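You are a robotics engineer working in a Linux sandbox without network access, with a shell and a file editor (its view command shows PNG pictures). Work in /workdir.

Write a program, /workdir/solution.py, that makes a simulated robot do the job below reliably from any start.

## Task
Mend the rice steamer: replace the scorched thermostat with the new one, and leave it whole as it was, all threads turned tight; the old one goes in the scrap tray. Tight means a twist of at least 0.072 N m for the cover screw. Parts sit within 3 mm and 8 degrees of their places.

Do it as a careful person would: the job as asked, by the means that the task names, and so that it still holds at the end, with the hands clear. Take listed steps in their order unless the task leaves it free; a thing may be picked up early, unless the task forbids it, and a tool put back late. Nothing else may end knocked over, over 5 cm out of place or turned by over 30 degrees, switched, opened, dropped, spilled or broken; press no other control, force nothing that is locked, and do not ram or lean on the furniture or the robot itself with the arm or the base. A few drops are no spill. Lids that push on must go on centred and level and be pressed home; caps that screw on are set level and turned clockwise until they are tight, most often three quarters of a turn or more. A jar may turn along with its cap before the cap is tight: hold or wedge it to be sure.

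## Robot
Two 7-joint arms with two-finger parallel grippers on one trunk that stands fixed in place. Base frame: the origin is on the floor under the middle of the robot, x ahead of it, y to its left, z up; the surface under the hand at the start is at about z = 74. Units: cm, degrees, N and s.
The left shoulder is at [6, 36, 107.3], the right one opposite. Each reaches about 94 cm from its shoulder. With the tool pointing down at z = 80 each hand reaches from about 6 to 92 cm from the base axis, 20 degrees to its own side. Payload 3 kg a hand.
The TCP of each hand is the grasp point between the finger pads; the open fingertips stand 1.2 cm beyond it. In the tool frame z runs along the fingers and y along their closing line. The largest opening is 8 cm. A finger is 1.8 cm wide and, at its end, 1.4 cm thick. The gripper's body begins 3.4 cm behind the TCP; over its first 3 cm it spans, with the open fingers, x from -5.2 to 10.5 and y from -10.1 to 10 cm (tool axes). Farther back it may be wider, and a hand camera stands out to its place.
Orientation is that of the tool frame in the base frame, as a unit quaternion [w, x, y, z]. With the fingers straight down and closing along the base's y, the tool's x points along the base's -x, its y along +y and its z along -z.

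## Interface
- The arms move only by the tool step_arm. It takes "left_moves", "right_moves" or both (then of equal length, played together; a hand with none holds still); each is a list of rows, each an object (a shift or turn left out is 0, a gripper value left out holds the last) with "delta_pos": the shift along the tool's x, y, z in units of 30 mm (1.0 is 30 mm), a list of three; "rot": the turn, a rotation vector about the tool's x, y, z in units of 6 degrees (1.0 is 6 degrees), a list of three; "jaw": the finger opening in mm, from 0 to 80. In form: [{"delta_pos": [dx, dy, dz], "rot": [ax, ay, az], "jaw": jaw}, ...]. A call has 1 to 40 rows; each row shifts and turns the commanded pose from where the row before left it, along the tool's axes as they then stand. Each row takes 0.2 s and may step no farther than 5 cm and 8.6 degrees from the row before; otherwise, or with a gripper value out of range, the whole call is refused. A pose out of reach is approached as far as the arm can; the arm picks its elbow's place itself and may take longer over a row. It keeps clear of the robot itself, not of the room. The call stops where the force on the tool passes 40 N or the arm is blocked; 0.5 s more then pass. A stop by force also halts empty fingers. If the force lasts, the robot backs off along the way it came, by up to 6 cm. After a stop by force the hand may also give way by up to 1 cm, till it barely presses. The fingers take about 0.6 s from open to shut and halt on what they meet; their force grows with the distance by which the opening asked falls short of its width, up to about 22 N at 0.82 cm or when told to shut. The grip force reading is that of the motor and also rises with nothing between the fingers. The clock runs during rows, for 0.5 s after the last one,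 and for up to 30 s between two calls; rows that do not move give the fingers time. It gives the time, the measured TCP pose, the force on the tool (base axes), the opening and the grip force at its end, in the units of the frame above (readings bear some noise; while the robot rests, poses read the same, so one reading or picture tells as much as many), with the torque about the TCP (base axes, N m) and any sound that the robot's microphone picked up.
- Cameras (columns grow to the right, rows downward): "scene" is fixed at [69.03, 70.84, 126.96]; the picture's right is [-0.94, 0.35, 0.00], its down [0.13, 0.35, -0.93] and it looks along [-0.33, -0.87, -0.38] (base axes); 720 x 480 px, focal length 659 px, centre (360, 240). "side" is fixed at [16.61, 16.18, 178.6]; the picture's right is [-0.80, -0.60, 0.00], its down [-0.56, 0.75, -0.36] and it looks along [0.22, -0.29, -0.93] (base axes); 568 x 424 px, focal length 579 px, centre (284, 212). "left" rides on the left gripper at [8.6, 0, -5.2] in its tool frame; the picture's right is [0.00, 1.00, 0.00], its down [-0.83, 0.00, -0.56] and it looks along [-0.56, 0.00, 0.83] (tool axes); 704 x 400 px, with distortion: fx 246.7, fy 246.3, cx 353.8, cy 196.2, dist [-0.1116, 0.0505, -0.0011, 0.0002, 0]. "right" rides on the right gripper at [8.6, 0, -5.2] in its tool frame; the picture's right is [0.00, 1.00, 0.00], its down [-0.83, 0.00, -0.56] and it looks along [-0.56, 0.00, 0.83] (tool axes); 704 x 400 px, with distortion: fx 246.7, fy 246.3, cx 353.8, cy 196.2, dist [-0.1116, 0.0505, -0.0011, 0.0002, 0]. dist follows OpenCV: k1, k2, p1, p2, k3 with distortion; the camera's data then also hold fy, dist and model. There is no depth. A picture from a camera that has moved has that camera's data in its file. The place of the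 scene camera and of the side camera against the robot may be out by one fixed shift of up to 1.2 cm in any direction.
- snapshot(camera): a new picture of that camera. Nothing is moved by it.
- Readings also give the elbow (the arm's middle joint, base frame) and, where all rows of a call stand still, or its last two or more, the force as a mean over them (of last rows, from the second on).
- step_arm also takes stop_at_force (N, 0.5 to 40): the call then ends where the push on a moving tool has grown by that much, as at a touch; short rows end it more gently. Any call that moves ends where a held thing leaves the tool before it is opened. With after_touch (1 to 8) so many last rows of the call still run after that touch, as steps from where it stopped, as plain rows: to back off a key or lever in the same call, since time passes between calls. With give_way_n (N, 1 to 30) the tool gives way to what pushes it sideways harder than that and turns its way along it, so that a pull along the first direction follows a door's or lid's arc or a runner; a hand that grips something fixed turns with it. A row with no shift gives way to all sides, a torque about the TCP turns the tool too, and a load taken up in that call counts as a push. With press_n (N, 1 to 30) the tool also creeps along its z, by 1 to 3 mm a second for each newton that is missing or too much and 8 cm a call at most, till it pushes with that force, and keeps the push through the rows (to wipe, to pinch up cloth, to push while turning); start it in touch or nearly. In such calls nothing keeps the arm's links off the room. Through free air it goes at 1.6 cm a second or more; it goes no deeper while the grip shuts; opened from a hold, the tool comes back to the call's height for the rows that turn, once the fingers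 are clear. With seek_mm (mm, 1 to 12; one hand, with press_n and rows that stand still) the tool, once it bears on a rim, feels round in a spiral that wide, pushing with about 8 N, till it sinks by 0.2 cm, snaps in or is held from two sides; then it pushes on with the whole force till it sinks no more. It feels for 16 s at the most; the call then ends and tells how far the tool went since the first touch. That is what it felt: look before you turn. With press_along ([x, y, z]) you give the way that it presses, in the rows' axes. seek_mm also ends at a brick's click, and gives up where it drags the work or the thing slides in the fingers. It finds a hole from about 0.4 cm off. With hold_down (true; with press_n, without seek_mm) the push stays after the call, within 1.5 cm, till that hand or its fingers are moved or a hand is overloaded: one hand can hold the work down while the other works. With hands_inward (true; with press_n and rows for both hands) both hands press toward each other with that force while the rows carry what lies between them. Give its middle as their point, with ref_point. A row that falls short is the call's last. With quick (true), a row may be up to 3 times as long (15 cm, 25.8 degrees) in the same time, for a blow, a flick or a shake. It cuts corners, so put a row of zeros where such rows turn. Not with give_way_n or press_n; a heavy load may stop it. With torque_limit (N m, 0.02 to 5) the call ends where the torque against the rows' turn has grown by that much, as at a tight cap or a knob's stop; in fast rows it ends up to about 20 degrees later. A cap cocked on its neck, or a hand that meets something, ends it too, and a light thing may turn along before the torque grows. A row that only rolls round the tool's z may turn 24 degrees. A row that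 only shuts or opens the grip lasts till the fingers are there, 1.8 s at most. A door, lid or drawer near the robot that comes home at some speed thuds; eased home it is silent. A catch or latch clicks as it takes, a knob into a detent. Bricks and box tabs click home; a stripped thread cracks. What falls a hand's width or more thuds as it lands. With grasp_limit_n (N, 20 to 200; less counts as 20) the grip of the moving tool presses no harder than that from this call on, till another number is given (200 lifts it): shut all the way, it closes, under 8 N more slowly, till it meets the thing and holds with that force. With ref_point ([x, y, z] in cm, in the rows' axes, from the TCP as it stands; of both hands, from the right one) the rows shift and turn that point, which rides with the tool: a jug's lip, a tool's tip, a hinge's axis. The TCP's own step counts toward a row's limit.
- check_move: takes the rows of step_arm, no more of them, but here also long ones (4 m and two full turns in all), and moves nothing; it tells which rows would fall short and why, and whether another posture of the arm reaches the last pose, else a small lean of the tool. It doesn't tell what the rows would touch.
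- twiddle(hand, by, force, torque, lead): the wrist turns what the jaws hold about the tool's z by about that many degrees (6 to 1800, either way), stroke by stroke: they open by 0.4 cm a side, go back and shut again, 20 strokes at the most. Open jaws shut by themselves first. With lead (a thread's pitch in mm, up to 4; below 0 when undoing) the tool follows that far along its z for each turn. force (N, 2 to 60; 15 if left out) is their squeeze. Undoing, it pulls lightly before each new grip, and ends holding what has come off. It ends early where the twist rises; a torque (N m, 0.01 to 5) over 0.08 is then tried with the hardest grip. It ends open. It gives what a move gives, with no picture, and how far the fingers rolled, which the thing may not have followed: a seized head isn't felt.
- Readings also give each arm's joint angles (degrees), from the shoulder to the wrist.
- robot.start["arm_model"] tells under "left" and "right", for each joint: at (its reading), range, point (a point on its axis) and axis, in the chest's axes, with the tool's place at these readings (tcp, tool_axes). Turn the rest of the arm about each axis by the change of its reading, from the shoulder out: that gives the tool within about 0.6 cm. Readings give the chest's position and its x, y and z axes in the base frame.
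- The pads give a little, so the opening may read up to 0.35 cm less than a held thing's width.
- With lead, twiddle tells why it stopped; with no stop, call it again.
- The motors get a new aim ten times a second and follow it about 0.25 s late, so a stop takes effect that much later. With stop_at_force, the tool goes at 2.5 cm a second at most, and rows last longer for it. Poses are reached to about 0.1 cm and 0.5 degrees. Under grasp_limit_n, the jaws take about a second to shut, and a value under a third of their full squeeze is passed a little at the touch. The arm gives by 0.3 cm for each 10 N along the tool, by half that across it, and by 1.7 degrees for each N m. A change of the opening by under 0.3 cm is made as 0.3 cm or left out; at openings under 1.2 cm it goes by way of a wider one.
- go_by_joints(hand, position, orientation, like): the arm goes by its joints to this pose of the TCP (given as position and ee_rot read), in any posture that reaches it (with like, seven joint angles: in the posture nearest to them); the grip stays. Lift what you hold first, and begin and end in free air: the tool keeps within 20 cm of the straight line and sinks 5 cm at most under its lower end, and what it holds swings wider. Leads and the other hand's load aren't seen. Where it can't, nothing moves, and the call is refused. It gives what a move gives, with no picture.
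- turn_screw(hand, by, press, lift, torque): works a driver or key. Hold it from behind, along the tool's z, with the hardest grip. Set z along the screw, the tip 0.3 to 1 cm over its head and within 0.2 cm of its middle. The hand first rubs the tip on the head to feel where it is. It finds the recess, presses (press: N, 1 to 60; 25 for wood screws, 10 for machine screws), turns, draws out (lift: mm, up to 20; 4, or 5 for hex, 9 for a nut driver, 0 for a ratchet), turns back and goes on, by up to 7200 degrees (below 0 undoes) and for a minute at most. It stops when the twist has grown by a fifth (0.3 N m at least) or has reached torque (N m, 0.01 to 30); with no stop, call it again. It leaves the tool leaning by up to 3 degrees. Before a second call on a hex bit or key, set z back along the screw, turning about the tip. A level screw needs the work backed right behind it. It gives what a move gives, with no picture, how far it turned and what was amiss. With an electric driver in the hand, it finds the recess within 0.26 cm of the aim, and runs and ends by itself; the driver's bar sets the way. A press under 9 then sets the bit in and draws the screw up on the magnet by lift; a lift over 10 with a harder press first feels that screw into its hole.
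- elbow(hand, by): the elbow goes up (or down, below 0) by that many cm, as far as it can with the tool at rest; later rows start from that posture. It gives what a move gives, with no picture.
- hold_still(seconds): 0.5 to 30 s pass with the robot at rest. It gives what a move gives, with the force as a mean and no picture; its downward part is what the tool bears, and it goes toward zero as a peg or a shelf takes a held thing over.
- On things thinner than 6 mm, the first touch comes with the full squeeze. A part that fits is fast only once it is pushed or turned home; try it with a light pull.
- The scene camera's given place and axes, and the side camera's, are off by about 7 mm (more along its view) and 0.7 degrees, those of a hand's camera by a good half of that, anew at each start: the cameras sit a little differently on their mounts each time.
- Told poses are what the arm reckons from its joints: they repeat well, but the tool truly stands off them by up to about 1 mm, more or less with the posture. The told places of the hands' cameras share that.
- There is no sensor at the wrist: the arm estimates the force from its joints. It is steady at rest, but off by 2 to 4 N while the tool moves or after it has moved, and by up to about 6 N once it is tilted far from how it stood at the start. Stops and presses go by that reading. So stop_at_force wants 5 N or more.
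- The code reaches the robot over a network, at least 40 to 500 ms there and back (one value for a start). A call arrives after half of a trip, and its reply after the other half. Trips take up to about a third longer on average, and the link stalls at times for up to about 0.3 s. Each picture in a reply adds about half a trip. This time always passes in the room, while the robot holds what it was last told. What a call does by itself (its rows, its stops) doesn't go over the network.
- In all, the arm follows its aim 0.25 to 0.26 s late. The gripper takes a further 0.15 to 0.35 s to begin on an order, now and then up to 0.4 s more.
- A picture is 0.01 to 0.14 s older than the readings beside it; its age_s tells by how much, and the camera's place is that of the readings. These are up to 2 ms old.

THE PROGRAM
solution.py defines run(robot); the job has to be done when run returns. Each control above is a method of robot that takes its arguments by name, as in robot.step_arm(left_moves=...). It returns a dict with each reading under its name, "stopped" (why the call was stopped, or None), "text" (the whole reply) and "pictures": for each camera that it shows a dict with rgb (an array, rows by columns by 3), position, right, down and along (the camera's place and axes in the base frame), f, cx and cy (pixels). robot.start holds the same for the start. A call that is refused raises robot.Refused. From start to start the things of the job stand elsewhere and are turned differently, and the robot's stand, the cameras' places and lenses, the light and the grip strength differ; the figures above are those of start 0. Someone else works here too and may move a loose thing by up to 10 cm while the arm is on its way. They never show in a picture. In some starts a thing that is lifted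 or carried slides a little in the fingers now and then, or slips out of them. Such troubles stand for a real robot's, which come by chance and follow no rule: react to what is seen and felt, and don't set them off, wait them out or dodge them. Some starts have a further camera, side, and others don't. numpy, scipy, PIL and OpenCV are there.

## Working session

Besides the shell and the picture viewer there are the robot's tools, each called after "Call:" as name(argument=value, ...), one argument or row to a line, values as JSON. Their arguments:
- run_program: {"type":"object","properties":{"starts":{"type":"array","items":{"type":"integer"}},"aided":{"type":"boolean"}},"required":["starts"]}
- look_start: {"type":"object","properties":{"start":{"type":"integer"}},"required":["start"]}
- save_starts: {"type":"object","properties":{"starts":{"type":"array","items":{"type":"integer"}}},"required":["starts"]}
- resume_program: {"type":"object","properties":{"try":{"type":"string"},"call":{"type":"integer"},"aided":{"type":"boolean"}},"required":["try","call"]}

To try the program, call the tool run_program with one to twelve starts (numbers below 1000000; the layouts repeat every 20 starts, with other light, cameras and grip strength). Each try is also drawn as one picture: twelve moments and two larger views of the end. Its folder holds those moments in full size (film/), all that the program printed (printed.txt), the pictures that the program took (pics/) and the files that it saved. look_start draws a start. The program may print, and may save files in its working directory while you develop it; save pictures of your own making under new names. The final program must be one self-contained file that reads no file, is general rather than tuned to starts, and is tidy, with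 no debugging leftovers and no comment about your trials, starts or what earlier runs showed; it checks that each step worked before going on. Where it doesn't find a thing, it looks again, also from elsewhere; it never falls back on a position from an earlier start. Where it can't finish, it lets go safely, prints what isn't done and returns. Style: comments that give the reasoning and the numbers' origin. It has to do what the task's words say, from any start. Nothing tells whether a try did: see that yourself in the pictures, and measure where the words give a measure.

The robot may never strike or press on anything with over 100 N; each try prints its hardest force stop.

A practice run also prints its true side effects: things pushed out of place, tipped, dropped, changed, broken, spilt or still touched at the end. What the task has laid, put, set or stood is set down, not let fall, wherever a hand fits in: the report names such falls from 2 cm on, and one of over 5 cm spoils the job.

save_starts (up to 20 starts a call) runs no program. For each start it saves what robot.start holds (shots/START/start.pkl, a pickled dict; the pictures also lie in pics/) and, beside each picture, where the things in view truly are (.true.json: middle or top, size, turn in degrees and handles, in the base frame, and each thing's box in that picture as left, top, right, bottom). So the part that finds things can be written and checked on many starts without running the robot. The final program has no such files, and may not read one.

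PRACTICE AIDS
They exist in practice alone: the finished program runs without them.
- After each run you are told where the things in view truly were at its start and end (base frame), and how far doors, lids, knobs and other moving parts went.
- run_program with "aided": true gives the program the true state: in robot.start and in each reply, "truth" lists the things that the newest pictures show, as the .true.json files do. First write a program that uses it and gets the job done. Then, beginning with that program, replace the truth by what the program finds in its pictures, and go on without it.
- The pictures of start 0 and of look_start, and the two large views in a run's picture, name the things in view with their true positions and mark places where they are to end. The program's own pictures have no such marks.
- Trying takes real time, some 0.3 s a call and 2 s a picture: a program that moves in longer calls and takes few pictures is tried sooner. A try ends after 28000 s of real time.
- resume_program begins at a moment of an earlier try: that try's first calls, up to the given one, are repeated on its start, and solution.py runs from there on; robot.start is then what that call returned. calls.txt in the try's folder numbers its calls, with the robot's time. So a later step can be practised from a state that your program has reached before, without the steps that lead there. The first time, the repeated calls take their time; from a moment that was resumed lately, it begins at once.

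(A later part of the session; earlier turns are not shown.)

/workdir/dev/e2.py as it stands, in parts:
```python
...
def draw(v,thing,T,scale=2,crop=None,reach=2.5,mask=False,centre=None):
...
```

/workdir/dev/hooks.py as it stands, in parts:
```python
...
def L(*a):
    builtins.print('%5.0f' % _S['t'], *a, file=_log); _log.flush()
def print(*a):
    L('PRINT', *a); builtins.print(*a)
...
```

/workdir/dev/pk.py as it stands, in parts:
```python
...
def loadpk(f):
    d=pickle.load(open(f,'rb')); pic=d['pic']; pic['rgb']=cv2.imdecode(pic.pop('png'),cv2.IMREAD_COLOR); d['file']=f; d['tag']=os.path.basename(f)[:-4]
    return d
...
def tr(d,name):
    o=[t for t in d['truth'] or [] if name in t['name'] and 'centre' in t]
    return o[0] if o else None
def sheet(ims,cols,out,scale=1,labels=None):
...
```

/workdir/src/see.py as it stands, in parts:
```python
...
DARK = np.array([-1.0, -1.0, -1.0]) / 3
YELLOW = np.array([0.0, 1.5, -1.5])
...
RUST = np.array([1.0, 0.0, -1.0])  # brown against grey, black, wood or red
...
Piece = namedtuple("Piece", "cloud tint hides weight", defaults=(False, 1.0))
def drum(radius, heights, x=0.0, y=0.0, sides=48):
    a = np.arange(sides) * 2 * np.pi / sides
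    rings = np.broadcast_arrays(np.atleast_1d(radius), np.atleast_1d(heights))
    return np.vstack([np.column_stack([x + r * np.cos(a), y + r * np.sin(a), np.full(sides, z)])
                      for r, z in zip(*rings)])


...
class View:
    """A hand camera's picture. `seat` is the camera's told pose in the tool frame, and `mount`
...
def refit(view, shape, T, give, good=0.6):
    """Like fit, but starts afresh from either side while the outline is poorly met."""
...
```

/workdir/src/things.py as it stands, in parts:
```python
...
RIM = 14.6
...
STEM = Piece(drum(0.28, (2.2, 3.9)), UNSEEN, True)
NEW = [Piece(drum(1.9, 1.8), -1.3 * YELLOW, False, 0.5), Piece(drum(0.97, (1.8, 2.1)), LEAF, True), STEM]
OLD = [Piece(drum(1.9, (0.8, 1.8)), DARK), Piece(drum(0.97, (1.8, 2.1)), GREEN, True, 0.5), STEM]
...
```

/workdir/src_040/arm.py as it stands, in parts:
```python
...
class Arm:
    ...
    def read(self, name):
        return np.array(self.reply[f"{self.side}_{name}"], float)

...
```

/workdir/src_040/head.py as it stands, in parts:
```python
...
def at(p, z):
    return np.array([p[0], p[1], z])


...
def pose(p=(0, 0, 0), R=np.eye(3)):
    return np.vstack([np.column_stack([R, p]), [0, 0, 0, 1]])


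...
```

```bash
cd /workdir && cat build.sh dev/hooks.py dev/e2.py dev/t_room.py dev/brief.py dev/mkstate.py dev/x10.py; ls; ls dev; df -h . | tail -1
```

```text
#!/bin/sh
cd /workdir && cat src/head.py src/see.py src/things.py src/arm.py src/job.py > solution.py
for f in "$@"; do cat dev/$f.py >> solution.py; done
python3 -m py_compile solution.py && rm -rf __pycache__ && wc -l solution.py


# ======== development hooks: logging only ========
import pickle, sys, time, traceback, builtins
np.set_printoptions(precision=2, suppress=True, linewidth=250)
_log = open('log.txt', 'w'); _S = {'t': 0, 'n': 0, 'truth': {}, 'tag': '', 'job': None, 'elbow': 99}
def L(*a):
    builtins.print('%5.0f' % _S['t'], *a, file=_log); _log.flush()
def print(*a):
    L('PRINT', *a); builtins.print(*a)
KEYS = {'steamer': 'upturned', 'cover': 'bottom cover', 'lever': 'lever', 'spring': 'spring', 'old thermostat': 'scorched', 'new thermostat': 'new th', 'screwdriver': 'driver', 'scrap tray': 'scrap tray'}
def _note(r):
    if 'time_s' in r: _S['t'] = r['time_s']
    _S['now'] = [t for t in r.get('truth') or [] if 'centre' in t]
def _tr(key): return [t for t in _S.get('now', []) if key in t['name']]
def _show(*keys): return ' ; '.join('%s %s y%s t%s' % (k[:6], t['centre'], t['yaw'], t['tilt']) for k in keys for t in _tr(k))
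def _P(T): return '%s y%.1f l%.1f' % (T[:3, 3], heading(T[:3, 0]), lean(T[:3, 2]))
def _who():
    return '/'.join([f.name for f in traceback.extract_stack()[:-2] if not f.name.startswith(('_', '<')) and f.name not in ('persist', 'run', 'go', 'play', 'look', 'refit')][-3:])
def _extra(r):
    x = [l for l in r['text'].split('\n') if l and not l.startswith(('time_s', 'left', 'right', 'chest', 'stopped', 'Stopped', 'truth', 'head pan', 'stops so far'))]
    return 'EXTRA ' + ' / '.join(x)[:300] if x else ''
_play = Arm.play
def _play2(self, rows, **o):
    try: return _play(self, rows, **o)
    finally:
        r = self.reply; _note(r); e = self.read('elbow')[0]; _S['elbow'] = min(_S['elbow'], e)
        keys = [KEYS[self.load.name]] if self.load and self.load.name != 'screwdriver' else ['screw'] if 'press_n' in o else []
        L('   ', self.side[0], _who(), 'n%d' % len(rows), self.p, 'y%.1f' % self.yaw, 'F', self.read('wrist_force'), 'Tz', self.read('torque')[2], 'gap', self.gap, 'J%s' % np.round(self.read('joint angles')[[0, 1, 2]]).astype(int), 'J7', self.read('joint angles')[6], 'E%s' % np.round(self.read('elbow')).astype(int), ('LEANT ' + r['text'].split('leant')[1][:40].replace('\n', ' ')) if 'leant' in r['text'] else '', _show(*keys), ('STOP ' + r['stopped'][8:16] + r['stopped'].split(':', 1)[-1][:70]) if r['stopped'] else '', _extra(r))
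Arm.play = _play2
def _look(self):
    r = self.robot.snapshot(camera=self.side); _note(r); picture = r['pictures'][self.side]
    v = View(picture, self.lens_pose(picture) @ inv(self.seat), self.seat, self.mount, self.gap)
    _S['n'] += 1; pic = dict(picture); pic['png'] = cv2.imencode('.png', pic.pop('rgb'))[1]; job = _S['job']
    tag = 'v%03d_%s_%s_%s' % (_S['n'], self.side[0], _S['tag'], _who().split('/')[-1])
    pickle.dump({'pic': pic, 'side': self.side, 'tool': v.tool, 'seat': self.seat, 'mount': self.mount, 'gap': self.gap, 'floor': self.floor, 'hold': self.hold, 'load': self.load and self.load.name, 'truth': r.get('truth'),
                 'things': {k: t.T for k, t in vars(job).items() if isinstance(t, Thing)}}, open(tag + '.pkl', 'wb'))
    L('   LOOK', tag, 'drift %.3f' % norm(v.tool[:3, 3] - self.p))
    return v
Arm.look = _look
_unwind = Arm.unwind
def _unwind2(self):
    q = self.read('joint angles'); _unwind(self)
    if norm(q - self.read('joint angles')) > 0.5: _note(self.reply); L('   UNWIND', self.side, q, self.read('joint angles'), self.p, self.reply['stopped'])
Arm.unwind = _unwind2
_fit = fit
def fit(views, shape, T, give, *a):
    out = _fit(views, shape, T, give, *a); w = _who()
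    if 'spot' not in w: L('   FIT', w, _P(out[0]), 'q %.2f' % out[1], 'd', (inv(T) @ out[0])[:3, 3], rotvec((inv(T) @ out[0])[:3, :3]), out[2] if len(views) > 1 else '')
    else: _S.setdefault('qs', []).append(round(float(out[1]), 2))
    return out
_spot = Job.spot
def _spot2(self, arm, thing, radius):
    T0 = thing.T; _S['qs'] = []; t = time.process_time(); ok = _spot(self, arm, thing, radius)
    L('  SPOT' if ok else '  MISS', thing.name, _P(thing.T), 'moved %.2f' % norm(thing.p - T0[:3, 3]), _S['qs'], '%.1fs' % (time.process_time() - t), _show(KEYS.get(thing.name, '?')))
    return ok
Job.spot = _spot2
_aim = Job.set_tip
def _aim2(self, screw, shift):
    tip = _aim(self, screw, shift); L('  AIM tip', tip, 'screw', carry(self.cover.T, screw.place), 'shift', shift[:2], 'cover yaw %.1f' % heading(self.cover.T[:3, 0])); return tip
Job.set_tip = _aim2
_depth = Job.level
def _depth2(self, screw, tip):
    d = _depth(self, screw, tip); L('  ENTER' if 'enter' in _who() else '  DEPTH', 'was %.2f now %.2f' % (screw.level, d)); return d
Job.level = _depth2
_persist = persist
def persist(step, *args):
    _S['job'] = step.__self__; _S['tag'] = step.__name__.replace('_', '-')
    L('STEP', step.__name__, [getattr(a, 'name', getattr(a, 'side', getattr(a, 'place', a))) for a in args], 'floors', step.__self__.left.floor, step.__self__.right.floor)
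    return _persist(step, *args)
_run = run
def run(robot):
    _note(robot.start)
    try: _run(robot)
    except Exception:
        L(traceback.format_exc()); builtins.print(traceback.format_exc()[-900:])
    L('END elbow', _S['elbow'])
import sys; sys.path.insert(0,'/workdir/dev')
from pk import *
for f in ('head','see','things','arm','job'): exec(open('/workdir/src/%s.py'%f).read())
np.set_printoptions(precision=2,suppress=True,linewidth=200)
def get(run,s,pat):
    D=[loadpk(f) for f in sorted(glob.glob('/workdir/runs/%s_start%d/%s.pkl'%(run,s,pat)))]
    for d in D: d['v']=View(d['pic'],d['tool'],d['seat'],d['mount'],d['gap'])
    return D
def draw(v,thing,T,scale=2,crop=None,reach=2.5,mask=False,centre=None):
    im=cv2.resize(np.clip(v.rgb,0,255).astype(np.uint8),None,fx=scale,fy=scale,interpolation=cv2.INTER_CUBIC)
    if mask:
        m=cv2.resize(v.clear,None,fx=scale,fy=scale,interpolation=cv2.INTER_NEAREST); im[m==0]=im[m==0]*[1,0.6,1]
    P=np.zeros((0,2))
    if thing is not None:
        pts,n,uv,trust,w=v.edges(thing,T,reach); P=v.pixels(carry(T,pts)) if len(pts) else P
        for a,b,t in zip(P,uv,trust):
            ok=t>0.5 and np.linalg.norm(a-b)<1
            q=np.round((a+0.5)*scale-0.5).astype(int); cv2.circle(im,tuple(map(int,q)),1 if scale>2 else 0,(0,255,255) if ok else (255,0,255),-1)
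    if crop:
        c=(v.pixels(centre) if centre is not None else v.pixels(T[:3,3]) if not len(P) else (P.min(0)+P.max(0))/2)*scale; w,h=crop
        im=cv2.getRectSubPix(im,(int(w*scale),int(h*scale)),(float(round(c[0])),float(round(c[1]))))
    return im
def top(v,c,half,cell,grid=1):
    g,im,ok=v.from_above(np.array(c,float),half,cell); im=np.clip(im,0,255).astype(np.uint8)[::-1].copy(); n=im.shape[0]
    if grid:
        for x in np.arange(-int(half/grid)*grid,half,grid):
            for y in np.arange(-int(half/grid)*grid,half,grid):
                cv2.circle(im,(int(round((x+half)/cell)),n-1-int(round((y+half)/cell))),2 if abs(x)<1e-6 or abs(y)<1e-6 else 1,(0,255,255),-1)
    return im
import pickle
MOUNTS=pickle.load(open('/workdir/dev/mounts.pkl','rb'))
def old(s,pat,floor=75.2):
    D=views(s,pat,'022')
    for d in D:
        pic=d['pic']; tool=pose(d['p']-floor*UP,d['R']); lens=pose(pic['position']-floor*UP,np.column_stack([pic[k] for k in('right','down','along')]))
        d['tool']=tool; d['seat']=inv(tool)@lens; d['mount']=np.array(MOUNTS[s,d['side'][0]][0]); d['v']=View(pic,tool,d['seat'],d['mount'],d['gap'])
    return D
exec(open('/workdir/dev/e2.py').read())
class R: pass
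def mkjob(d,run=None,s=None):
    import types
    Arm.__init__=lambda s,r,side: setattr(s,'side',side)
    j=Job(None)
    for k,T in d['things'].items(): getattr(j,k).T=T
    j.site=at(j.steamer.p,0)
    if run:
        v=get(run,s,'v*_r_survey_spot')[0]['v']; j.right.look=lambda: v; j.right.load=None; j.find_leaflet()
    return j
if __name__=='__main__':
  for run,S in (('031',range(120,132)),('033',(132,133,134,135,136,137,138,139,142,146,148,149)),('040',(146,152,153,155,157,159,160,161,162,163,164,165)),('029',(104,))):
    for s in S:
        o=str(s)
        for pat,k in (('v*r_undo_spot','driver'),('v*r_tighten_spot','driver'),('v*r_put-in_spot','new'),('v*r_put-in_spot','lever'),('v*put-back-cover_spot','cover')):
            F=sorted(glob.glob('/workdir/runs/%s_start%d/%s.pkl'%(run,s,pat)))
            if not F or not k: continue
            d=loadpk(F[0]); j=mkjob(d,run,s); t=getattr(j,k)
            if k=='new':
                L=tr(d,'new th')
                if L: t.T=pose(at(L['centre'],0))
                o+=' %s leaf %s %.0f'%((t.p-j.site)[:2].round(1),(j.leaflet.p-j.site)[:2].round(1),heading(j.leaflet.T[:3,0]))
            g,goal=j.choose_grip(t)
            o+=' | %s g%d %.1f y%.0f'%(k[:3],[x is g for x in t.grips].index(True),j.leeway(goal,t,g),heading(-goal[:3,0]))
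        print(o)
import sys,glob,re,numpy as np
run=sys.argv[1]
for d in sorted(glob.glob('/workdir/runs/%s_start*'%run),key=lambda s:int(s.split('start')[1])):
    try: L=open(d+'/log.txt').read().split('\n')
    except Exception: continue
    print('==',d.split('/')[-1],[l for l in L if ' END ' in l])
    q={}
    for l in L:
        m=re.search(r'SPOT (.*?) \[.*moved ([\d.]+) \[(.*?)\]',l)
        if m:
            v=max(map(float,m[3].split(','))); q[m[1]]=min(q.get(m[1],1),v)
            if float(m[2])>1.3 and int(l[:5])>115: print('  MOVED',l[:110])
        m=re.search(r'FIT \S*?(\w+) \[.* q ([\d.]+)',l)
        if m and not (m[1]=='calibrate' and float(m[2])<0.3): q['f_'+m[1]]=min(q.get('f_'+m[1],1),float(m[2]))
        if 'LEANT' in l or 'MISS' in l or ('PRINT' in l and 'mended' not in l) or 'EXTRA' in l or 'UNWIND' in l or '40 N' in l or 'Error' in l: print('  ',l[:170])
    print('  q',' '.join('%s %.2f'%(k[:8],v) for k,v in q.items()))
    if len(sys.argv)>2:
        o=''
        for l in L:
            if 'STEP undo' in l or 'STEP tighten' in l: o+=' |'
            if 'DEPTH' in l: o+=' %d'%round(100*float(l.split()[-1]))
            if 'ENTER' in l and float(l.split()[-1])-float(l.split()[-3])>=0.2: o+=' x'
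        print('  d',o)
        print('  tipx max %.2f'%max([abs(float(re.search(r'tip \[ ?(\S+)',l)[1])) for l in L if 'AIM' in l] or [0]),'touches',sum('feel_in/touch' in l for l in L),'tight',sum('twist n' in l for l in L),'elbow y r %d l %d'%tuple(max([abs(int(re.search(r' E\[ *\S+ +(\S+)',l)[1])) for l in L if l[10:12]==k+' ' and ' E[' in l] or [0]) for k in 'rl'))
# usage: mkstate.py RUN START PKLPREFIX  -> dev/st.py (restores the job's state for a resumed try)
import sys,glob,pickle,numpy as np
run,s,pre=sys.argv[1],int(sys.argv[2]),sys.argv[3]
F=sorted(glob.glob('/workdir/runs/%s_start%d/v*.pkl'%(run,s))); k=[i for i,f in enumerate(F) if '/'+pre in f][0]
D=[pickle.load(open(f,'rb')) for f in F[:k+1]]
arms={}
for d in D: arms[d['side']]={a:(d[a].tolist() if isinstance(d[a],np.ndarray) else d[a] if d[a] is None or isinstance(d[a],str) else float(d[a])) for a in('seat','mount','floor','hold','load')}
things={k:(None if T is None else T.tolist()) for k,T in D[-1]['things'].items()}
site=[d['things']['steamer'] for d in D if 'survey' in str(F[D.index(d)] if 0 else '') or d['things']['steamer'] is not None][0][:3,3].tolist()
model=pickle.load(open('/workdir/shots/%d/start.pkl'%(s%20),'rb'))['arm_model']
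open('/workdir/dev/st.py','w').write('''
_ST=%r
def _init(self, robot, side):
    self.robot, self.side, self.reply = robot, side, robot.start
    model = _ST['model'][side]
    self.wrist_range = np.array(model["range"][6], float) + [12, -12]
    self.wrist_sense = np.sign(np.dot(model["axis"][6], model["tool_axes"][2]))
    self.shoulder = np.array(model["point"][0][:2])
    a=_ST['arms'][side]; self.floor=a['floor']; self.seat=np.array(a['seat']); self.mount=np.array(a['mount'])
    self.load = self.held_by = None; self.hold=None if a['hold'] is None else np.array(a['hold'])
Arm.__init__=_init
def restore(robot, other_load=False):
    job=Job(robot); _S['job']=job
    for k,T in _ST['things'].items(): getattr(job,k).T=None if T is None else np.array(T)
    job.site=at(_ST['site'],0)
    for arm in (job.left,job.right):
        arm.reply=robot.step_arm(**{arm.side+'_moves':[{}]})
        n=_ST['arms'][arm.side]['load']
        if n and (arm.side==_ST['last'] or other_load):
            arm.load=[t for t in vars(job).values() if isinstance(t,Thing) and t.name==n][0]
            arm.held_by=BY_HANDLE if n=='screwdriver' and arm.side=='left' else arm.load.grips[0]
    return job
'''%dict(arms=arms,things=things,site=site,model=model,last=D[-1]['side']))

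def run(robot):
    job = restore(robot, True); l, r = job.left, job.right
    try:
        job.old.T = raised(job.old.T, 9.7)
        l.load, l.held_by = job.spring, BY_COILS; l.hold = inv(BY_COILS.tool)
        for st in ((job.scrap_old,), (job.put_in, job.new), (job.put_back_spring,), (job.put_in, job.lever)):
            persist(*st)
    except Exception:
        L(traceback.format_exc()); builtins.print(traceback.format_exc()[-900:])
    L('END')
build.sh
dev
pics
runs
shots
solution.py
src
src_033
src_038
src_040
start0
brief.py
calall.py
cam.py
crop.py
e2.py
eng.py
final.py
fk.py
hooks.py
lib0.py
mkstate.py
mont.py
mounts.pkl
p41.py
p42.py
pk.py
skel.py
st.py
sub.py
t1.py
t_bat.py
t_drv.py
t_f1.py
t_fine.py
t_hand.py
t_hand2.py
t_leaf.py
t_leaf2.py
t_over.py
t_room.py
t_room2.py
t_room3.py
t_room4.py
t_room5.py
t_room6.py
t_side.py
t_side2.py
t_sp.py
t_sp2.py
t_sp3.py
turns.py
wind.py
wind2.py
x1.py
x10.py
x2.py
x3.py
x4.py
x5.py
x6.py
x7.py
x8.py
x9.py
/dev/vda        252G  9.8G   72G  13% /
```

```bash
cd /workdir && cat dev/pk.py | head -40; cat > dev/t_old.py <<'EOF'
exec(open('/workdir/dev/t_room.py').read().split("if __name__")[0])
import sys
V={'cur':OLD,
 'rust':[Piece(drum(1.9,(0.8,1.8)),RUST),OLD[1],STEM],
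 'mix':[Piece(drum(1.9,(0.8,1.8)),DARK+0.6*RUST),OLD[1],STEM],
}
for run,S in (('049',range(172,184)),('041',range(150,172))):
  for s in S:
    F=sorted(glob.glob('/workdir/runs/%s_start%d/v*_r_scrap-old_spot.pkl'%(run,s)))
    o=str(s)
    for f in F:
        d=loadpk(f); L=tr(d,'scorched')
        if not L or d['load'] or L['tilt']>10: continue
        v=View(d['pic'],d['tool'],d['seat'],d['mount'],d['gap'])
        c=np.array(L['centre'])
        T0=d['things']['old']
        if norm((T0[:2,3]-c[:2]))>2: continue
        if T0[2,3]>5: T0=pose(at(T0[:3,3],RIM-4.6))
        else: T0=pose(at(T0[:3,3],0.4))
        o+=' |%s'%('S' if T0[2,3]>5 else 'T')
        for k,sh in V.items():
            T,q=refit(v,sh,T0,(1,1,0,0,0,0),0.4)
            o+=' %.2f/%.1f'%(q,norm(T[:2,3]-c[:2]))
    if F: print(o)
EOF
python3 dev/t_old.py
```

```text
import pickle, glob, cv2, numpy as np, os
def loadpk(f):
    d=pickle.load(open(f,'rb')); pic=d['pic']; pic['rgb']=cv2.imdecode(pic.pop('png'),cv2.IMREAD_COLOR); d['file']=f; d['tag']=os.path.basename(f)[:-4]
    return d
def views(start,pat,run='022'):
    return [loadpk(f) for f in sorted(glob.glob('/workdir/runs/%s_start%d/v*_%s.pkl'%(run,start,pat)))]
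def tr(d,name):
    o=[t for t in d['truth'] or [] if name in t['name'] and 'centre' in t]
    return o[0] if o else None
def sheet(ims,cols,out,scale=1,labels=None):
    h=max(i.shape[0] for i in ims); w=max(i.shape[1] for i in ims); rows=-(-len(ims)//cols)
    M=np.zeros((rows*h,cols*w,3),np.uint8)
    for k,i in enumerate(ims):
        if i.ndim==2: i=np.dstack([i]*3)
        i=np.ascontiguousarray(np.clip(i,0,255).astype(np.uint8))
        if labels: cv2.putText(i,str(labels[k]),(4,14),0,0.45/scale if scale<1 else 0.45,(0,0,255),1)
        M[k//cols*h:k//cols*h+i.shape[0],k%cols*w:k%cols*w+i.shape[1]]=i
    if scale!=1: M=cv2.resize(M,None,fx=scale,fy=scale,interpolation=cv2.INTER_AREA if scale<1 else cv2.INTER_CUBIC)
    cv2.imwrite(out,M[:,:,::-1])
172 |S 0.77/0.2 0.81/0.1 0.79/0.2 |T 0.63/0.1 0.56/0.1 0.63/0.1 |T 0.64/0.1 0.57/0.1 0.70/0.1
173 |S 0.75/0.2 0.82/0.1 0.80/0.2 |T 0.66/0.1 0.57/0.1 0.66/0.1 |T 0.62/0.2 0.58/0.1 0.71/0.1
174 |S 0.72/0.1 0.74/0.1 0.75/0.1 |T 0.65/0.1 0.35/0.2 0.71/0.1 |T 0.66/0.1 0.32/0.2 0.66/0.1
175 |S 0.72/0.1 0.80/0.1 0.72/0.1 |T 0.65/0.1 0.61/0.1 0.69/0.1 |T 0.63/0.1 0.61/0.0 0.68/0.0
176 |S 0.73/0.2 0.80/0.2 0.76/0.2 |T 0.58/0.2 0.49/0.1 0.66/0.2 |T 0.68/0.1 0.57/0.1 0.73/0.1
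177 |S 0.74/0.2 0.73/0.2 0.77/0.2 |T 0.56/0.2 0.57/0.2 0.60/0.2 |T 0.57/0.2 0.57/0.2 0.62/0.2 |T 0.61/0.2 0.56/0.2 0.65/0.2 |T 0.61/0.2 0.60/0.2 0.66/0.2
178 |S 0.78/0.2 0.82/0.2 0.80/0.2 |T 0.65/0.1 0.61/0.2 0.70/0.2 |T 0.60/0.2 0.56/0.2 0.66/0.2
179 |S 0.69/0.1 0.77/0.1 0.69/0.1 |T 0.73/0.2 0.64/0.2 0.77/0.2 |T 0.68/0.2 0.62/0.2 0.76/0.2
180 |S 0.77/0.0 0.81/0.0 0.79/0.0 |T 0.59/0.1 0.50/0.1 0.60/0.1 |T 0.59/0.1 0.52/0.1 0.62/0.1
182 |S 0.73/0.1 0.79/0.1 0.72/0.1 |T 0.66/0.1 0.65/0.1 0.72/0.1 |T 0.66/0.1 0.65/0.1 0.70/0.1
153 |S 0.76/0.2 0.80/0.2 0.77/0.2 |T 0.74/0.1 0.64/0.1 0.80/0.1
162 |S 0.73/0.1 0.79/0.1 0.73/0.1
165 |S 0.72/0.1 0.76/0.1 0.73/0.1 |T 0.65/0.1 0.55/0.1 0.68/0.1
166 |S 0.77/0.1 0.77/0.1 0.77/0.1 |T 0.63/0.1 0.62/0.1 0.70/0.1
167 |S 0.71/0.1 0.78/0.1 0.72/0.1 |T 0.58/0.1 0.45/0.1 0.57/0.1
168 |S 0.72/0.2 0.79/0.2 0.74/0.2 |T 0.67/0.2 0.59/0.2 0.73/0.2
169 |S 0.76/0.1 0.81/0.1 0.79/0.1 |T 0.63/0.2 0.56/0.1 0.67/0.1
170 |S 0.75/0.2 0.80/0.2 0.75/0.2 |T 0.67/0.1 0.64/0.1 0.71/0.1
171 |S 0.76/0.1 0.73/0.1 0.76/0.1 |T 0.63/0.2 0.57/0.2 0.69/0.2
```

```bash
cd /workdir && grep -n "STEP\|PRINT\|40 N" runs/049_start179/log.txt | cut -c1-200 | head -50; grep -n "DEPTH\|ENTER" runs/049_start179/log.txt | sed -n 18,48p | cut -c1-60 | tr '\n' ';'
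```

```text
1:    0 STEP find_steamer [] floors 75.2 75.2
8:    7 STEP calibrate ['left'] floors 75.2 75.2
41:   52 STEP survey ['left', 'cover rest'] floors 75.24 75.2
46:   55 STEP calibrate ['right'] floors 75.24 75.2
80:  101 STEP survey ['right', 'screwdriver', 'scrap tray', 'new thermostat'] floors 75.24 75.22
89:  105 STEP find_leaflet [] floors 75.24 75.22
92:  105 STEP undo [array([0. , 7.6, 0. ])] floors 75.24 75.22
281:  322 STEP undo [array([ 0. , -7.6,  0. ])] floors 75.24 75.22
554:  593 STEP return_driver [] floors 75.24 75.22
568:  614     l hand_over/release/move n7 [44.72  5.71 35.67] y-2.0 F [ 3.  -0.6 -0.7] Tz -0.2 gap 5.02 J[ 24 -18   4] J7 -4.9 E[  4  36 140]   STOP in row 4 the force on the tool passed its limit at 
569:  614 PRINT Trying again: the left hand was stopped on its way.
582:  633 STEP take_off_cover [] floors 75.24 75.22
608:  671 STEP take_out_lever [] floors 75.24 75.22
634:  710 STEP take_out_spring [] floors 75.24 75.22
655:  739 STEP scrap_old [] floors 75.24 75.22
685:  775 STEP put_in ['new thermostat'] floors 75.24 75.22
715:  815 STEP put_back_spring [] floors 75.24 75.22
743:  858 STEP put_in ['lever'] floors 75.24 75.22
776:  900 STEP put_back_cover [] floors 75.24 75.22
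812:  948 STEP tighten [array([0. , 7.6, 0. ])] floors 75.24 75.22
1037: 1177 STEP tighten [array([ 0. , -7.6,  0. ])] floors 75.24 75.22
1201: 1338 STEP return_driver [] floors 75.24 75.22
1229: 1380 PRINT The steamer is mended.
256:  292   DEPTH was 0.33 now 0.38;266:  302   ENTER was 0.38 now 0.52;268:  307   DEPTH was 0.38 now 0.40;277:  315   ENTER was 0.40 now 0.42;279:  321   DEPTH was 0.40 now 0.42;305:  345   ENTER was 0.08 now 0.40;314:  350   ENTER was 0.08 now 0.40;323:  355   ENTER was 0.08 now 0.17;325:  360   DEPTH was 0.08 now 0.13;335:  369   ENTER was 0.13 now 0.11;337:  374   DEPTH was 0.13 now 0.15;347:  383   ENTER was 0.15 now 0.41;356:  389   ENTER was 0.15 now 0.47;365:  394   ENTER was 0.15 now 0.15;367:  399   DEPTH was 0.15 now 0.20;377:  409   ENTER was 0.20 now 0.18;379:  414   DEPTH was 0.20 now 0.21;389:  424   ENTER was 0.21 now 0.31;391:  429   DEPTH was 0.21 now 0.29;401:  438   ENTER was 0.29 now 0.25;403:  443   DEPTH was 0.29 now 0.29;412:  451   ENTER was 0.29 now 0.59;421:  456   ENTER was 0.29 now 0.60;429:  460   ENTER was 0.29 now 0.59;437:  464   ENTER was 0.29 now 0.61;446:  470   ENTER was 0.29 now 0.60;455:  475   ENTER was 0.29 now 0.28;457:  480   DEPTH was 0.29 now 0.35;467:  489   ENTER was 0.35 now 0.32;469:  496   DEPTH was 0.35 now 0.33;479:  505   ENTER was 0.33 now 0.34;
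```

```bash
cd /workdir && cat > dev/t_old2.py <<'EOF'
exec(open('/workdir/dev/t_room.py').read().split("if __name__")[0])
V={'cur':OLD,
 'mix':[Piece(drum(1.9,(0.8,1.8)),DARK+0.6*RUST),OLD[1],STEM],
 'mix2':[Piece(drum(1.9,(0.8,1.8)),DARK+1.0*RUST),OLD[1],STEM],
}
for run,S in (('049',range(172,184)),('041',range(150,172))):
  for s in S:
    F=sorted(glob.glob('/workdir/runs/%s_start%d/v*_r_scrap-old_spot.pkl'%(run,s)))
    o=str(s)
    for f in F:
        d=loadpk(f); L=tr(d,'new th'); L2=tr(d,'scorched')
        if not L or d['load']: continue
        v=View(d['pic'],d['tool'],d['seat'],d['mount'],d['gap'])
        c=np.array(L['centre'])
        T0=pose(at(c,0.4))
        o+=' |'
        for k,sh in V.items():
            T,q=refit(v,sh,T0,(1,1,0,0,0,0),0.9)
            o+=' %.2f'%q
            if L2 and L2['centre'][2]<80: o+='(%.2f)'%refit(v,sh,pose(at(L2['centre'],0.4)),(1,1,0,0,0,0),0.4)[1]
    if F: print(o)
EOF
python3 dev/t_old2.py; sed -n 479,581p runs/049_start179/log.txt | grep -v LOOK | cut -c1-250 | tail -62
```

```text
172 | 0.25 0.25 0.25 | 0.57(0.64) 0.56(0.63) 0.56(0.66) | 0.58(0.63) 0.57(0.70) 0.56(0.72)
173 | 0.11 0.10 0.10 | 0.65(0.64) 0.66(0.66) 0.64(0.68) | 0.65(0.62) 0.64(0.72) 0.63(0.72)
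174 | 0.20 0.23 0.25 | 0.40(0.65) 0.38(0.71) 0.39(0.67) | 0.39(0.65) 0.39(0.66) 0.40(0.67)
175 | 0.11 0.11 0.11 | 0.46(0.65) 0.44(0.68) 0.44(0.70) | 0.45(0.63) 0.43(0.68) 0.43(0.68)
176 | 0.12 0.13 0.15 | 0.44(0.58) 0.48(0.66) 0.49(0.62) | 0.43(0.68) 0.45(0.73) 0.43(0.74)
177 | 0.15 0.08 0.08 | 0.62(0.57) 0.61(0.60) 0.59(0.63) | 0.61(0.62) 0.61(0.67) 0.58(0.69) | 0.41(0.08) 0.38(0.11) 0.30(0.14) | 0.29(0.00) 0.23(0.00) 0.28(0.00) | 0.20(0.91) 0.19(0.92) 0.21(0.91) | 0.63(0.58) 0.61(0.62) 0.60(0.64) | 0.60(0.61) 0.59(0.65) 0.58(0.66) | 0.61(0.62) 0.61(0.66) 0.58(0.68)
178 | 0.24 0.27 0.26 | 0.33(0.65) 0.27(0.71) 0.40(0.72) | 0.28(0.59) 0.33(0.64) 0.31(0.71)
179 | 0.23 0.23 0.22 | 0.60(0.71) 0.60(0.77) 0.60(0.80) | 0.60(0.68) 0.60(0.76) 0.60(0.81)
180 | 0.24 0.26 0.27 | 0.47(0.59) 0.36(0.60) 0.32(0.61) | 0.36(0.59) 0.43(0.62) 0.37(0.63)
182 | 0.20 0.20 0.20 | 0.54(0.65) 0.56(0.72) 0.58(0.74) | 0.49(0.66) 0.53(0.70) 0.52(0.70)
153 | 0.10 0.06 0.06 | 0.56(0.74) 0.53(0.80) 0.52(0.80)
162 | 0.22 0.22 0.22 | 0.23 0.21 0.23 | 0.22 0.22 0.22 | 0.41 0.40 0.40 | 0.22 0.04 0.05 | 0.41 0.40 0.36 | 0.13 0.04 0.06 | 0.38 0.38 0.36 | 0.22 0.22 0.20 | 0.43 0.42 0.41 | 0.23 0.24 0.24
165 | 0.05 0.06 0.06 | 0.56(0.64) 0.58(0.64) 0.55(0.64)
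166 | 0.21 0.21 0.22 | 0.55(0.63) 0.57(0.70) 0.63(0.71)
167 | 0.22 0.20 0.19 | 0.45(0.56) 0.48(0.58) 0.50(0.60)
168 | 0.22 0.22 0.21 | 0.54(0.67) 0.52(0.72) 0.51(0.74)
169 | 0.14 0.15 0.16 | 0.44(0.63) 0.54(0.67) 0.52(0.70)
170 | 0.14 0.15 0.15 | 0.00(0.67) 0.00(0.71) 0.00(0.73)
171 | 0.25 0.23 0.22 | 0.00(0.62) 0.00(0.69) 0.00(0.73)
  551     l undo/stroke n23 [47.75  5.97 22.44] y40.4 F [-0.3 -0.2  4.8] Tz 0.06 gap 3.12 J[26  1 10] J7 76.1 E[ 13  31 139]  screw [47.8, 21.0, 90.3] y159.0 t0 ; screw [47.9, 5.8, 90.3] y-130.0 t0 ; screw [48.0, 5.6, 95.5] y-37.0 t82  
  551   DEPTH was 0.32 now 0.27
  552     l undo/draw_out n3 [47.74  6.11 23.  ] y37.4 F [ 1.  -1.4 -0.7] Tz -0.03 gap 3.12 J[26  1 10] J7 73.1 E[ 13  31 139]    
  556     l undo/stroke n15 [47.71  6.08 23.04] y127.3 F [ 2.9 -0.8  0.2] Tz 0.13 gap 3.12 J[22  1 13] J7 -196.9 E[ 13  31 139]    
  556    FIT stroke/enter/set_tip [47.81  6.31 15.76] y30.0 l88.6 q 0.65 d [0.   0.02 0.06] [ 0.   -0.48 -2.  ] 
  556    FIT stroke/enter/set_tip [47.91 13.36 14.9 ] y0.3 l0.0 q 0.89 d [-0.01 -0.02  0.  ] [0. 0. 0.] 
  558     l enter/set_tip/move n3 [47.79  5.59 22.96] y127.3 F [ 2.6 -1.5 -1.3] Tz 0.04 gap 3.12 J[23  1 13] J7 -196.4 E[ 13  31 139]    
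  559     l set_tip/settle/move n3 [47.78  5.47 22.99] y127.3 F [ 2.1 -1.3 -1.2] Tz 0.05 gap 3.12 J[23  1 13] J7 -195.8 E[ 13  31 139]    
  560     l stroke/enter/set_tip n5 [47.81  5.5  22.43] y127.3 F [0.8 2.1 7.5] Tz 0.01 gap 3.12 J[23  2 13] J7 -195.6 E[ 14  31 139]  screw [47.8, 20.9, 90.3] y159.0 t0 ; screw [47.9, 5.8, 90.3] y-132.0 t0 ; screw [48.2, 5.7, 95.5] y58.0 t82  
  560   AIM tip [-0.24 -0.19  7.27] screw [47.94  5.76 14.9 ] shift [-0.12  0.09] cover yaw 0.3
  560   ENTER was 0.27 now 0.26
  565     l undo/stroke n23 [47.75  5.93 22.46] y40.2 F [0.3 0.4 7.4] Tz 0.07 gap 3.12 J[26  1 10] J7 76.2 E[ 13  31 139]  screw [47.8, 20.9, 90.3] y159.0 t0 ; screw [47.9, 5.8, 90.3] y141.0 t0 ; screw [48.0, 5.6, 95.5] y-35.0 t82  
  565   DEPTH was 0.27 now 0.29
  566     l undo/draw_out n3 [47.73  5.97 23.04] y37.2 F [ 2.7  0.4 -1.3] Tz -0.01 gap 3.12 J[26  1 10] J7 73.1 E[ 13  31 139]    
  570     l undo/stroke n15 [47.72  5.95 23.05] y127.4 F [ 1.7  0.5 -0.4] Tz 0.11 gap 3.12 J[22  1 13] J7 -196.5 E[ 13  31 139]    
  570    FIT stroke/enter/set_tip [47.79  6.24 15.76] y44.0 l88.7 q 0.65 d [0.   0.03 0.06] [ 0.   -0.36 -2.05] 
  570    FIT stroke/enter/set_tip [47.92 13.36 14.9 ] y0.3 l0.0 q 0.90 d [0.01 0.   0.  ] [0.   0.   0.05] 
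  572     l enter/set_tip/move n3 [47.79  5.52 22.95] y127.4 F [ 0.8 -0.3  0. ] Tz -0.06 gap 3.12 J[23  2 14] J7 -196.0 E[ 13  31 139]    
  573     l set_tip/settle/move n3 [47.88  5.54 23.04] y127.4 F [ 0.3  0.  -0.9] Tz 0.04 gap 3.12 J[23  1 13] J7 -196.6 E[ 13  31 139]    
  574     l stroke/enter/set_tip n5 [47.93  5.51 22.43] y127.5 F [2.7 0.3 7.5] Tz 0.07 gap 3.12 J[23  2 13] J7 -196.3 E[ 14  31 139]  screw [47.8, 20.9, 90.3] y159.0 t0 ; screw [47.9, 5.7, 90.3] y138.0 t0 ; screw [48.2, 5.8, 95.5] y61.0 t82  
  574   AIM tip [-0.25 -0.19  7.27] screw [47.96  5.76 14.9 ] shift [-0.12  0.09] cover yaw 0.3
  574   ENTER was 0.29 now 0.26
  579     l undo/stroke n23 [47.77  5.94 22.45] y40.5 F [-0.4 -0.2  5.8] Tz 0.07 gap 3.12 J[26  1 10] J7 76.1 E[ 13  31 139]  screw [47.8, 20.9, 90.3] y159.0 t0 ; screw [47.9, 5.8, 90.3] y49.0 t0 ; screw [48.0, 5.6, 95.5] y-37.0 t81  
  579   DEPTH was 0.29 now 0.28
  581     l undo/draw_out n3 [47.76  6.04 22.98] y37.6 F [ 3.1 -0.5 -0.3] Tz -0.11 gap 3.12 J[26  1 10] J7 73.1 E[ 13  31 139]    
  584     l undo/stroke n15 [47.8   5.99 22.98] y127.6 F [ 2.4 -0.7 -1.2] Tz 0.05 gap 3.12 J[22  1 13] J7 -196.7 E[ 13  31 139]    
  584    FIT stroke/enter/set_tip [47.8   6.25 15.69] y40.7 l88.8 q 0.62 d [0.   0.04 0.07] [-0.   -0.41 -1.96] 
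  584    FIT stroke/enter/set_tip [47.89 13.35 14.9 ] y0.3 l0.0 q 0.89 d [-0.03 -0.01  0.  ] [ 0.    0.   -0.05] 
  586     l enter/set_tip/move n3 [47.73  5.5  22.97] y127.6 F [ 1.6  0.8 -1. ] Tz -0.04 gap 3.12 J[23  1 14] J7 -195.8 E[ 13  31 139]    
  587     l set_tip/settle/move n3 [47.84  5.5  23.02] y127.5 F [1.7 0.7 1.3] Tz 0.01 gap 3.12 J[23  2 14] J7 -196.1 E[ 13  31 139]    
  588     l stroke/enter/set_tip n5 [47.9   5.51 22.53] y127.5 F [-0.4  2.1  8.1] Tz 0.11 gap 3.12 J[22  2 14] J7 -196.0 E[ 14  31 139]  screw [47.8, 20.9, 90.3] y159.0 t0 ; screw [47.9, 5.8, 90.3] y32.0 t0 ; screw [48.2, 5.8, 95.5] y63.0 t82  
  588   AIM tip [-0.26 -0.2   7.27] screw [47.92  5.75 14.9 ] shift [-0.12  0.09] cover yaw 0.3
  588   ENTER was 0.28 now 0.36
  592     l undo/stroke n23 [47.99  5.68 22.39] y-148.0 F [1.4 1.2 1. ] Tz -0.01 gap 3.12 J[23  2 13] J7 -111.3 E[ 14  31 139]  screw [47.8, 20.9, 90.3] y159.0 t0 ; screw [47.9, 5.8, 90.3] y30.0 t0 ; screw [47.7, 6.0, 95.5] y108.0 t82 STOP in row 1 t
  592   DEPTH was 0.28 now 0.22
  593     l undo/draw_out n3 [48.    5.74 23.33] y-150.3 F [ 1.4 -0.3 -0.9] Tz 0.03 gap 3.12 J[23  1 13] J7 -114.3 E[ 13  31 139]    
  593 STEP return_driver [] floors 75.24 75.22
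  595     l return_driver/hand_over/travel n10 [47.98  5.72 26.98] y-1.0 F [ 1.5 -0.2  0.9] Tz -0.03 gap 3.12 J[20 -2 15] J7 34.3 E[ 12  32 139]    
  598     l hand_over/travel/move n8 [45.    4.13 34.46] y-1.6 F [ 3.  -1.6 -1. ] Tz -0.26 gap 3.12 J[ 26 -16   4] J7 -7.3 E[  5  36 140]    
  600     r return_driver/hand_over/travel n4 [ 55.02 -30.96  28.01] y89.9 F [ 1.1  0.6 -0.2] Tz 0.08 gap 2.62 J[ 25  -7 -19] J7 -82.1 E[ 11 -37 140]    
  602     r hand_over/travel/move n10 [44.94 -5.36 36.29] y89.9 F [ 1.1  0.9 -0.7] Tz 0.22 gap 2.62 J[ 44 -20 -14] J7 -92.9 E[  5 -40 140]    
  602    FIT return_driver/hand_over [45.3   4.09 34.83] y176.5 l44.5 q 0.74 d [-0.29 -0.28 -0.25] [0.23 2.49 0.24] 
  605     r hand_over/grasp/move n4 [45.01 -1.8  33.13] y86.9 F [ 0.9 -0.1 -1.5] Tz 0.36 gap 2.62 J[ 47 -14 -12] J7 -94.5 E[  7 -37 140]    
  606     r grasp/settle/move n3 [45.02 -1.8  33.13] y85.8 F [ 0.8  0.7 -0.5] Tz 0.33 gap 2.62 J[ 47 -14 -12] J7 -93.4 E[  7 -37 140]    
  608     r hand_over/grasp/move n7 [44.95 -0.07 31.29] y86.4 F [0.7 0.4 0.3] Tz 0.17 gap 2.62 J[ 48 -10 -11] J7 -96.2 E[  9 -35 140]    
  610     r grasp/settle/move n3 [44.94 -0.07 31.29] y86.4 F [0.7 0.3 0.3] Tz 0.17 gap 2.62 J[ 48 -10 -11] J7 -96.2 E[  9 -35 140]    
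  611     r grasp/close/jaws n2 [44.99 -0.08 31.36] y86.4 F [ 0.6 -0.2  0.1] Tz 0.21 gap 0.53 J[ 48 -10 -11] J7 -96.1 E[  9 -35 140]    
  612     r hand_over/grasp/close n1 [45.04 -0.06 31.37] y86.6 F [-1.1  0.2  0.3] Tz 0.14 gap 0.53 J[ 48 -10 -11] J7 -96.2 E[  9 -35 140]    
  613     l hand_over/release/jaws n2 [45.08  4.14 34.38] y-1.5 F [ 4.7  0.9 -3.5] Tz -0.17 gap 4.98 J[ 26 -16   4] J7 -7.2 E[  5  36 140]    
  614     l hand_over/release/move n7 [44.72  5.71 35.67] y-2.0 F [ 3.  -0.6 -0.7] Tz -0.2 gap 5.02 J[ 24 -18   4] J7 -4.9 E[  4  36 140]   STOP in row 4 the force on the tool passed its limit at 40 N (the readings are from 
  614 PRINT Trying again: the left hand was stopped on its way.
  615     r return_driver/pick n2 [44.91  0.65 32.69] y87.9 F [ 1.3  1.2 -1. ] Tz 0.34 gap 0.57 J[ 48 -11 -10] J7 -95.7 E[  8 -36 140]    
  617     l make_way/park/travel n4 [44.73  5.66 35.54] y-2.5 F [ 4.  -1.2 -1.8] Tz -0.19 gap 5.02 J[ 24 -18   4] J7 -5.7 E[  4  36 140]    
  620     l park/travel/move n13 [55.05 44.01 27.92] y-2.1 F [ 0.3 -0.1 -0.4] Tz 0.01 gap 5.02 J[ 0 -6 -9] J7 -10.8 E[ 11  37 140]    
  621     r set_aside/set_down/travel n4 [44.91  0.67 32.66] y88.8 F [ 0.7  1.  -2.2] Tz 0.39 gap 0.57 J[ 48 -11 -10] J7 -96.3 E[  8 -36 140]    
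  623     r set_down/travel/move n7 [31.9   2.02 21.99] y90.0 F [ 1.8  1.  -1. ] Tz 0.39 gap 0.57 J[43 -9 12] J7 -42.7 E[  7 -33 140]    
  625     r set_down/travel/move n7 [31.73  2.    3.96] y89.4 F [ 1.  -0.6  0.5] Tz 0.2 gap 0.57 J[44 20 11] J7 -39.0 E[ 18 -22 134]    
  629     r set_aside/set_down/touch n23 [31.91  2.11  1.31] y89.5 F [1.5 1.4 0.5] Tz 0.22 gap 0.57 J[45 25  9] J7 -38.6 E[ 20 -20 133]   STOP in row 1 the force on the tool changed by as much as was asked; the commanded  
  630     r set_aside/set_down/touch n9 [31.91  2.1   1.31] y89.5 F [1.7 1.3 0.4] Tz 0.23 gap 0.57 J[45 25  9] J7 -38.6 E[ 20 -20 133]   STOP in row 2 the force on the tool changed by as much as was asked; the commanded  
  631     r set_down/release/jaws n2 [31.91  2.11  1.31] y89.5 F [1.6 1.5 0.2] Tz 0.23 gap 2.58 J[45 25  9] J7 -38.6 E[ 20 -20 133]    
  633     r set_down/release/move n5 [31.9   1.39  6.75] y89.5 F [ 1.1  1.  -0.4] Tz 0.21 gap 2.58 J[41 14 13] J7 -39.9 E[ 16 -24 136]    
  633   SPOT screwdriver [32.11  1.11  0.85] y-91.6 l7.0 moved 0.86 [0.71, 0.2, 0.24, 0.12, 0.16, 0.25, 0.14] 0.7s driver [32.2, 6.0, 76.8] y-91.0 t0
```

```bash
cd /workdir && cat > dev/t_old3.py <<'EOF'
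exec(open('/workdir/dev/t_room.py').read().split("if __name__")[0])
ims=[];lab=[]
for run,S in (('049',(172,173,174,175,176,177,178,179,180,182)),('041',(153,165,166,167,168,169))):
  for s in S:
    F=sorted(glob.glob('/workdir/runs/%s_start%d/v*_r_scrap-old_spot.pkl'%(run,s)))
    for f in F[::-1]:
        d=loadpk(f); L=tr(d,'new th'); L2=tr(d,'scorched')
        if not L or not L2 or d['load'] or L2['centre'][2]>80: continue
        v=View(d['pic'],d['tool'],d['seat'],d['mount'],d['gap'])
        for c,z in ((L['centre'],0),(L2['centre'],0.4)):
            T0=pose(at(c,z))
            q=[refit(v,sh,T0,(1,1,0,0,0,0),0.9)[1] for sh in (NEW,OLD)]
            ims.append(draw(v,None,T0,scale=2,crop=(70,70),centre=at(c,2))); lab.append('%d N%.2f O%.2f'%(s,*q))
        break
sheet(ims,8,'pics/o1.png',labels=lab)
print(lab)
EOF
python3 dev/t_old3.py
```

```text
['172 N0.84 O0.62', '172 N0.35 O0.63', '173 N0.88 O0.59', '173 N0.31 O0.63', '174 N0.94 O0.46', '174 N0.28 O0.65', '175 N0.55 O0.49', '175 N0.28 O0.63', '176 N0.48 O0.46', '176 N0.42 O0.68', '177 N0.91 O0.56', '177 N0.38 O0.62', '178 N0.82 O0.63', '178 N0.31 O0.61', '179 N0.89 O0.60', '179 N0.42 O0.68', '180 N0.89 O0.62', '180 N0.32 O0.60', '182 N0.59 O0.54', '182 N0.33 O0.67', '153 N0.86 O0.56', '153 N0.34 O0.74', '165 N0.89 O0.59', '165 N0.45 O0.66', '166 N0.86 O0.56', '166 N0.41 O0.63', '167 N0.64 O0.48', '167 N0.41 O0.56', '168 N0.85 O0.54', '168 N0.31 O0.67', '169 N0.61 O0.48', '169 N0.32 O0.64']
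```

View /workdir/pics/o1.png

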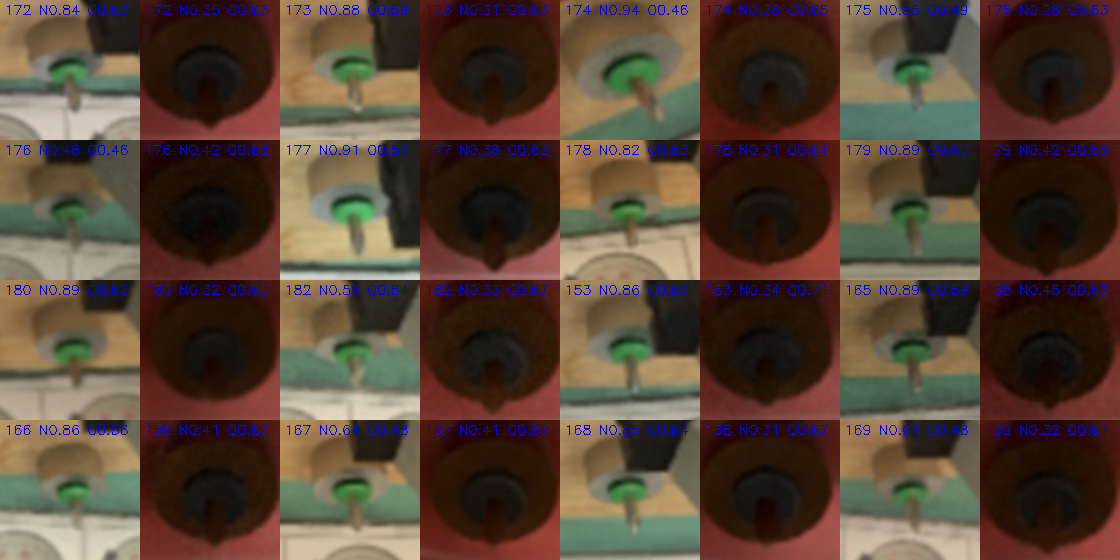

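```bash
cd /workdir && cat > dev/t_old4.py <<'EOF'
exec(open('/workdir/dev/t_room.py').read().split("if __name__")[0])
V={'cur':OLD,
 'a':[Piece(drum(1.9,(0.8,1.8)),DARK+0.6*RUST),Piece(drum(0.97,(1.8,2.1)),-YELLOW,True,1.0),STEM],
 'b':[Piece(drum(1.9,(0.8,1.8)),DARK+0.6*RUST),Piece(drum(0.97,(1.8,2.1)),-YELLOW,True,2.0),STEM],
 'c':[Piece(drum(1.9,(0.8,1.8)),DARK+0.6*RUST),Piece(drum(0.97,(1.8,2.1)),np.array([-1,-1,2.]),True,2.0),STEM],
 'd':[Piece(drum(1.9,(0.8,1.8)),DARK),Piece(drum(0.97,(1.8,2.1)),np.array([-1,-1,2.]),True,2.0),STEM],
}
res={k:{'S':[],'T':[],'N':[],'eS':[],'eT':[]} for k in V}
for run,S in (('049',range(172,184)),('041',range(150,172)),('040',range(146,166)),('033',range(132,150))):
  for s in S:
    F=sorted(glob.glob('/workdir/runs/%s_start%d/v*_r_scrap-old_spot.pkl'%(run,s)))
    for f in F[:4]:
        d=loadpk(f); L=tr(d,'scorched'); N=tr(d,'new th')
        if not L or d['load'] or L['tilt']>10: continue
        v=View(d['pic'],d['tool'],d['seat'],d['mount'],d['gap'])
        c=np.array(L['centre']); T0=d['things']['old']
        if norm((T0[:2,3]-c[:2]))>2: continue
        w='S' if T0[2,3]>5 else 'T'
        T0=pose(at(T0[:3,3],RIM-4.6 if w=='S' else 0.4))
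        for k,sh in V.items():
            T,q=refit(v,sh,T0,(1,1,0,0,0,0),0.4); res[k][w].append(q); res[k]['e'+w].append(T[:2,3]-c[:2])
            if N and w=='T': res[k]['N'].append(refit(v,sh,pose(at(N['centre'],0.4)),(1,1,0,0,0,0),0.9)[1])
for k,r in res.items():
    print(k,*['%s n%d %.2f %.2f %.2f |'%(w,len(r[w]),min(r[w]),np.median(r[w]),max(r[w])) for w in 'STN'],np.mean(r['eS'],0),np.std(r['eS'],0),np.mean(r['eT'],0),np.std(r['eT'],0))
EOF
python3 dev/t_old4.py
```

```text
cur S n45 0.66 0.74 0.82 | T n50 0.54 0.64 0.74 | N n50 0.00 0.53 0.65 | [-0.03  0.  ] [0.1 0.1] [-0. -0.] [0.08 0.1 ]
a S n45 0.69 0.77 0.85 | T n50 0.57 0.71 0.88 | N n50 0.00 0.50 0.66 | [-0.03  0.01] [0.1 0.1] [-0.  0.] [0.08 0.1 ]
b S n45 0.70 0.79 0.86 | T n50 0.41 0.75 0.93 | N n50 0.00 0.43 0.59 | [-0.02  0.01] [0.1 0.1] [0.01 0.01] [0.09 0.11]
c S n45 0.71 0.79 0.88 | T n50 0.64 0.75 0.89 | N n50 0.00 0.43 0.57 | [-0.02  0.01] [0.1 0.1] [0.01 0.  ] [0.08 0.1 ]
d S n45 0.70 0.78 0.85 | T n50 0.64 0.73 0.83 | N n50 0.00 0.45 0.59 | [-0.02  0.01] [0.1 0.1] [0.01 0.  ] [0.09 0.1 ]
```

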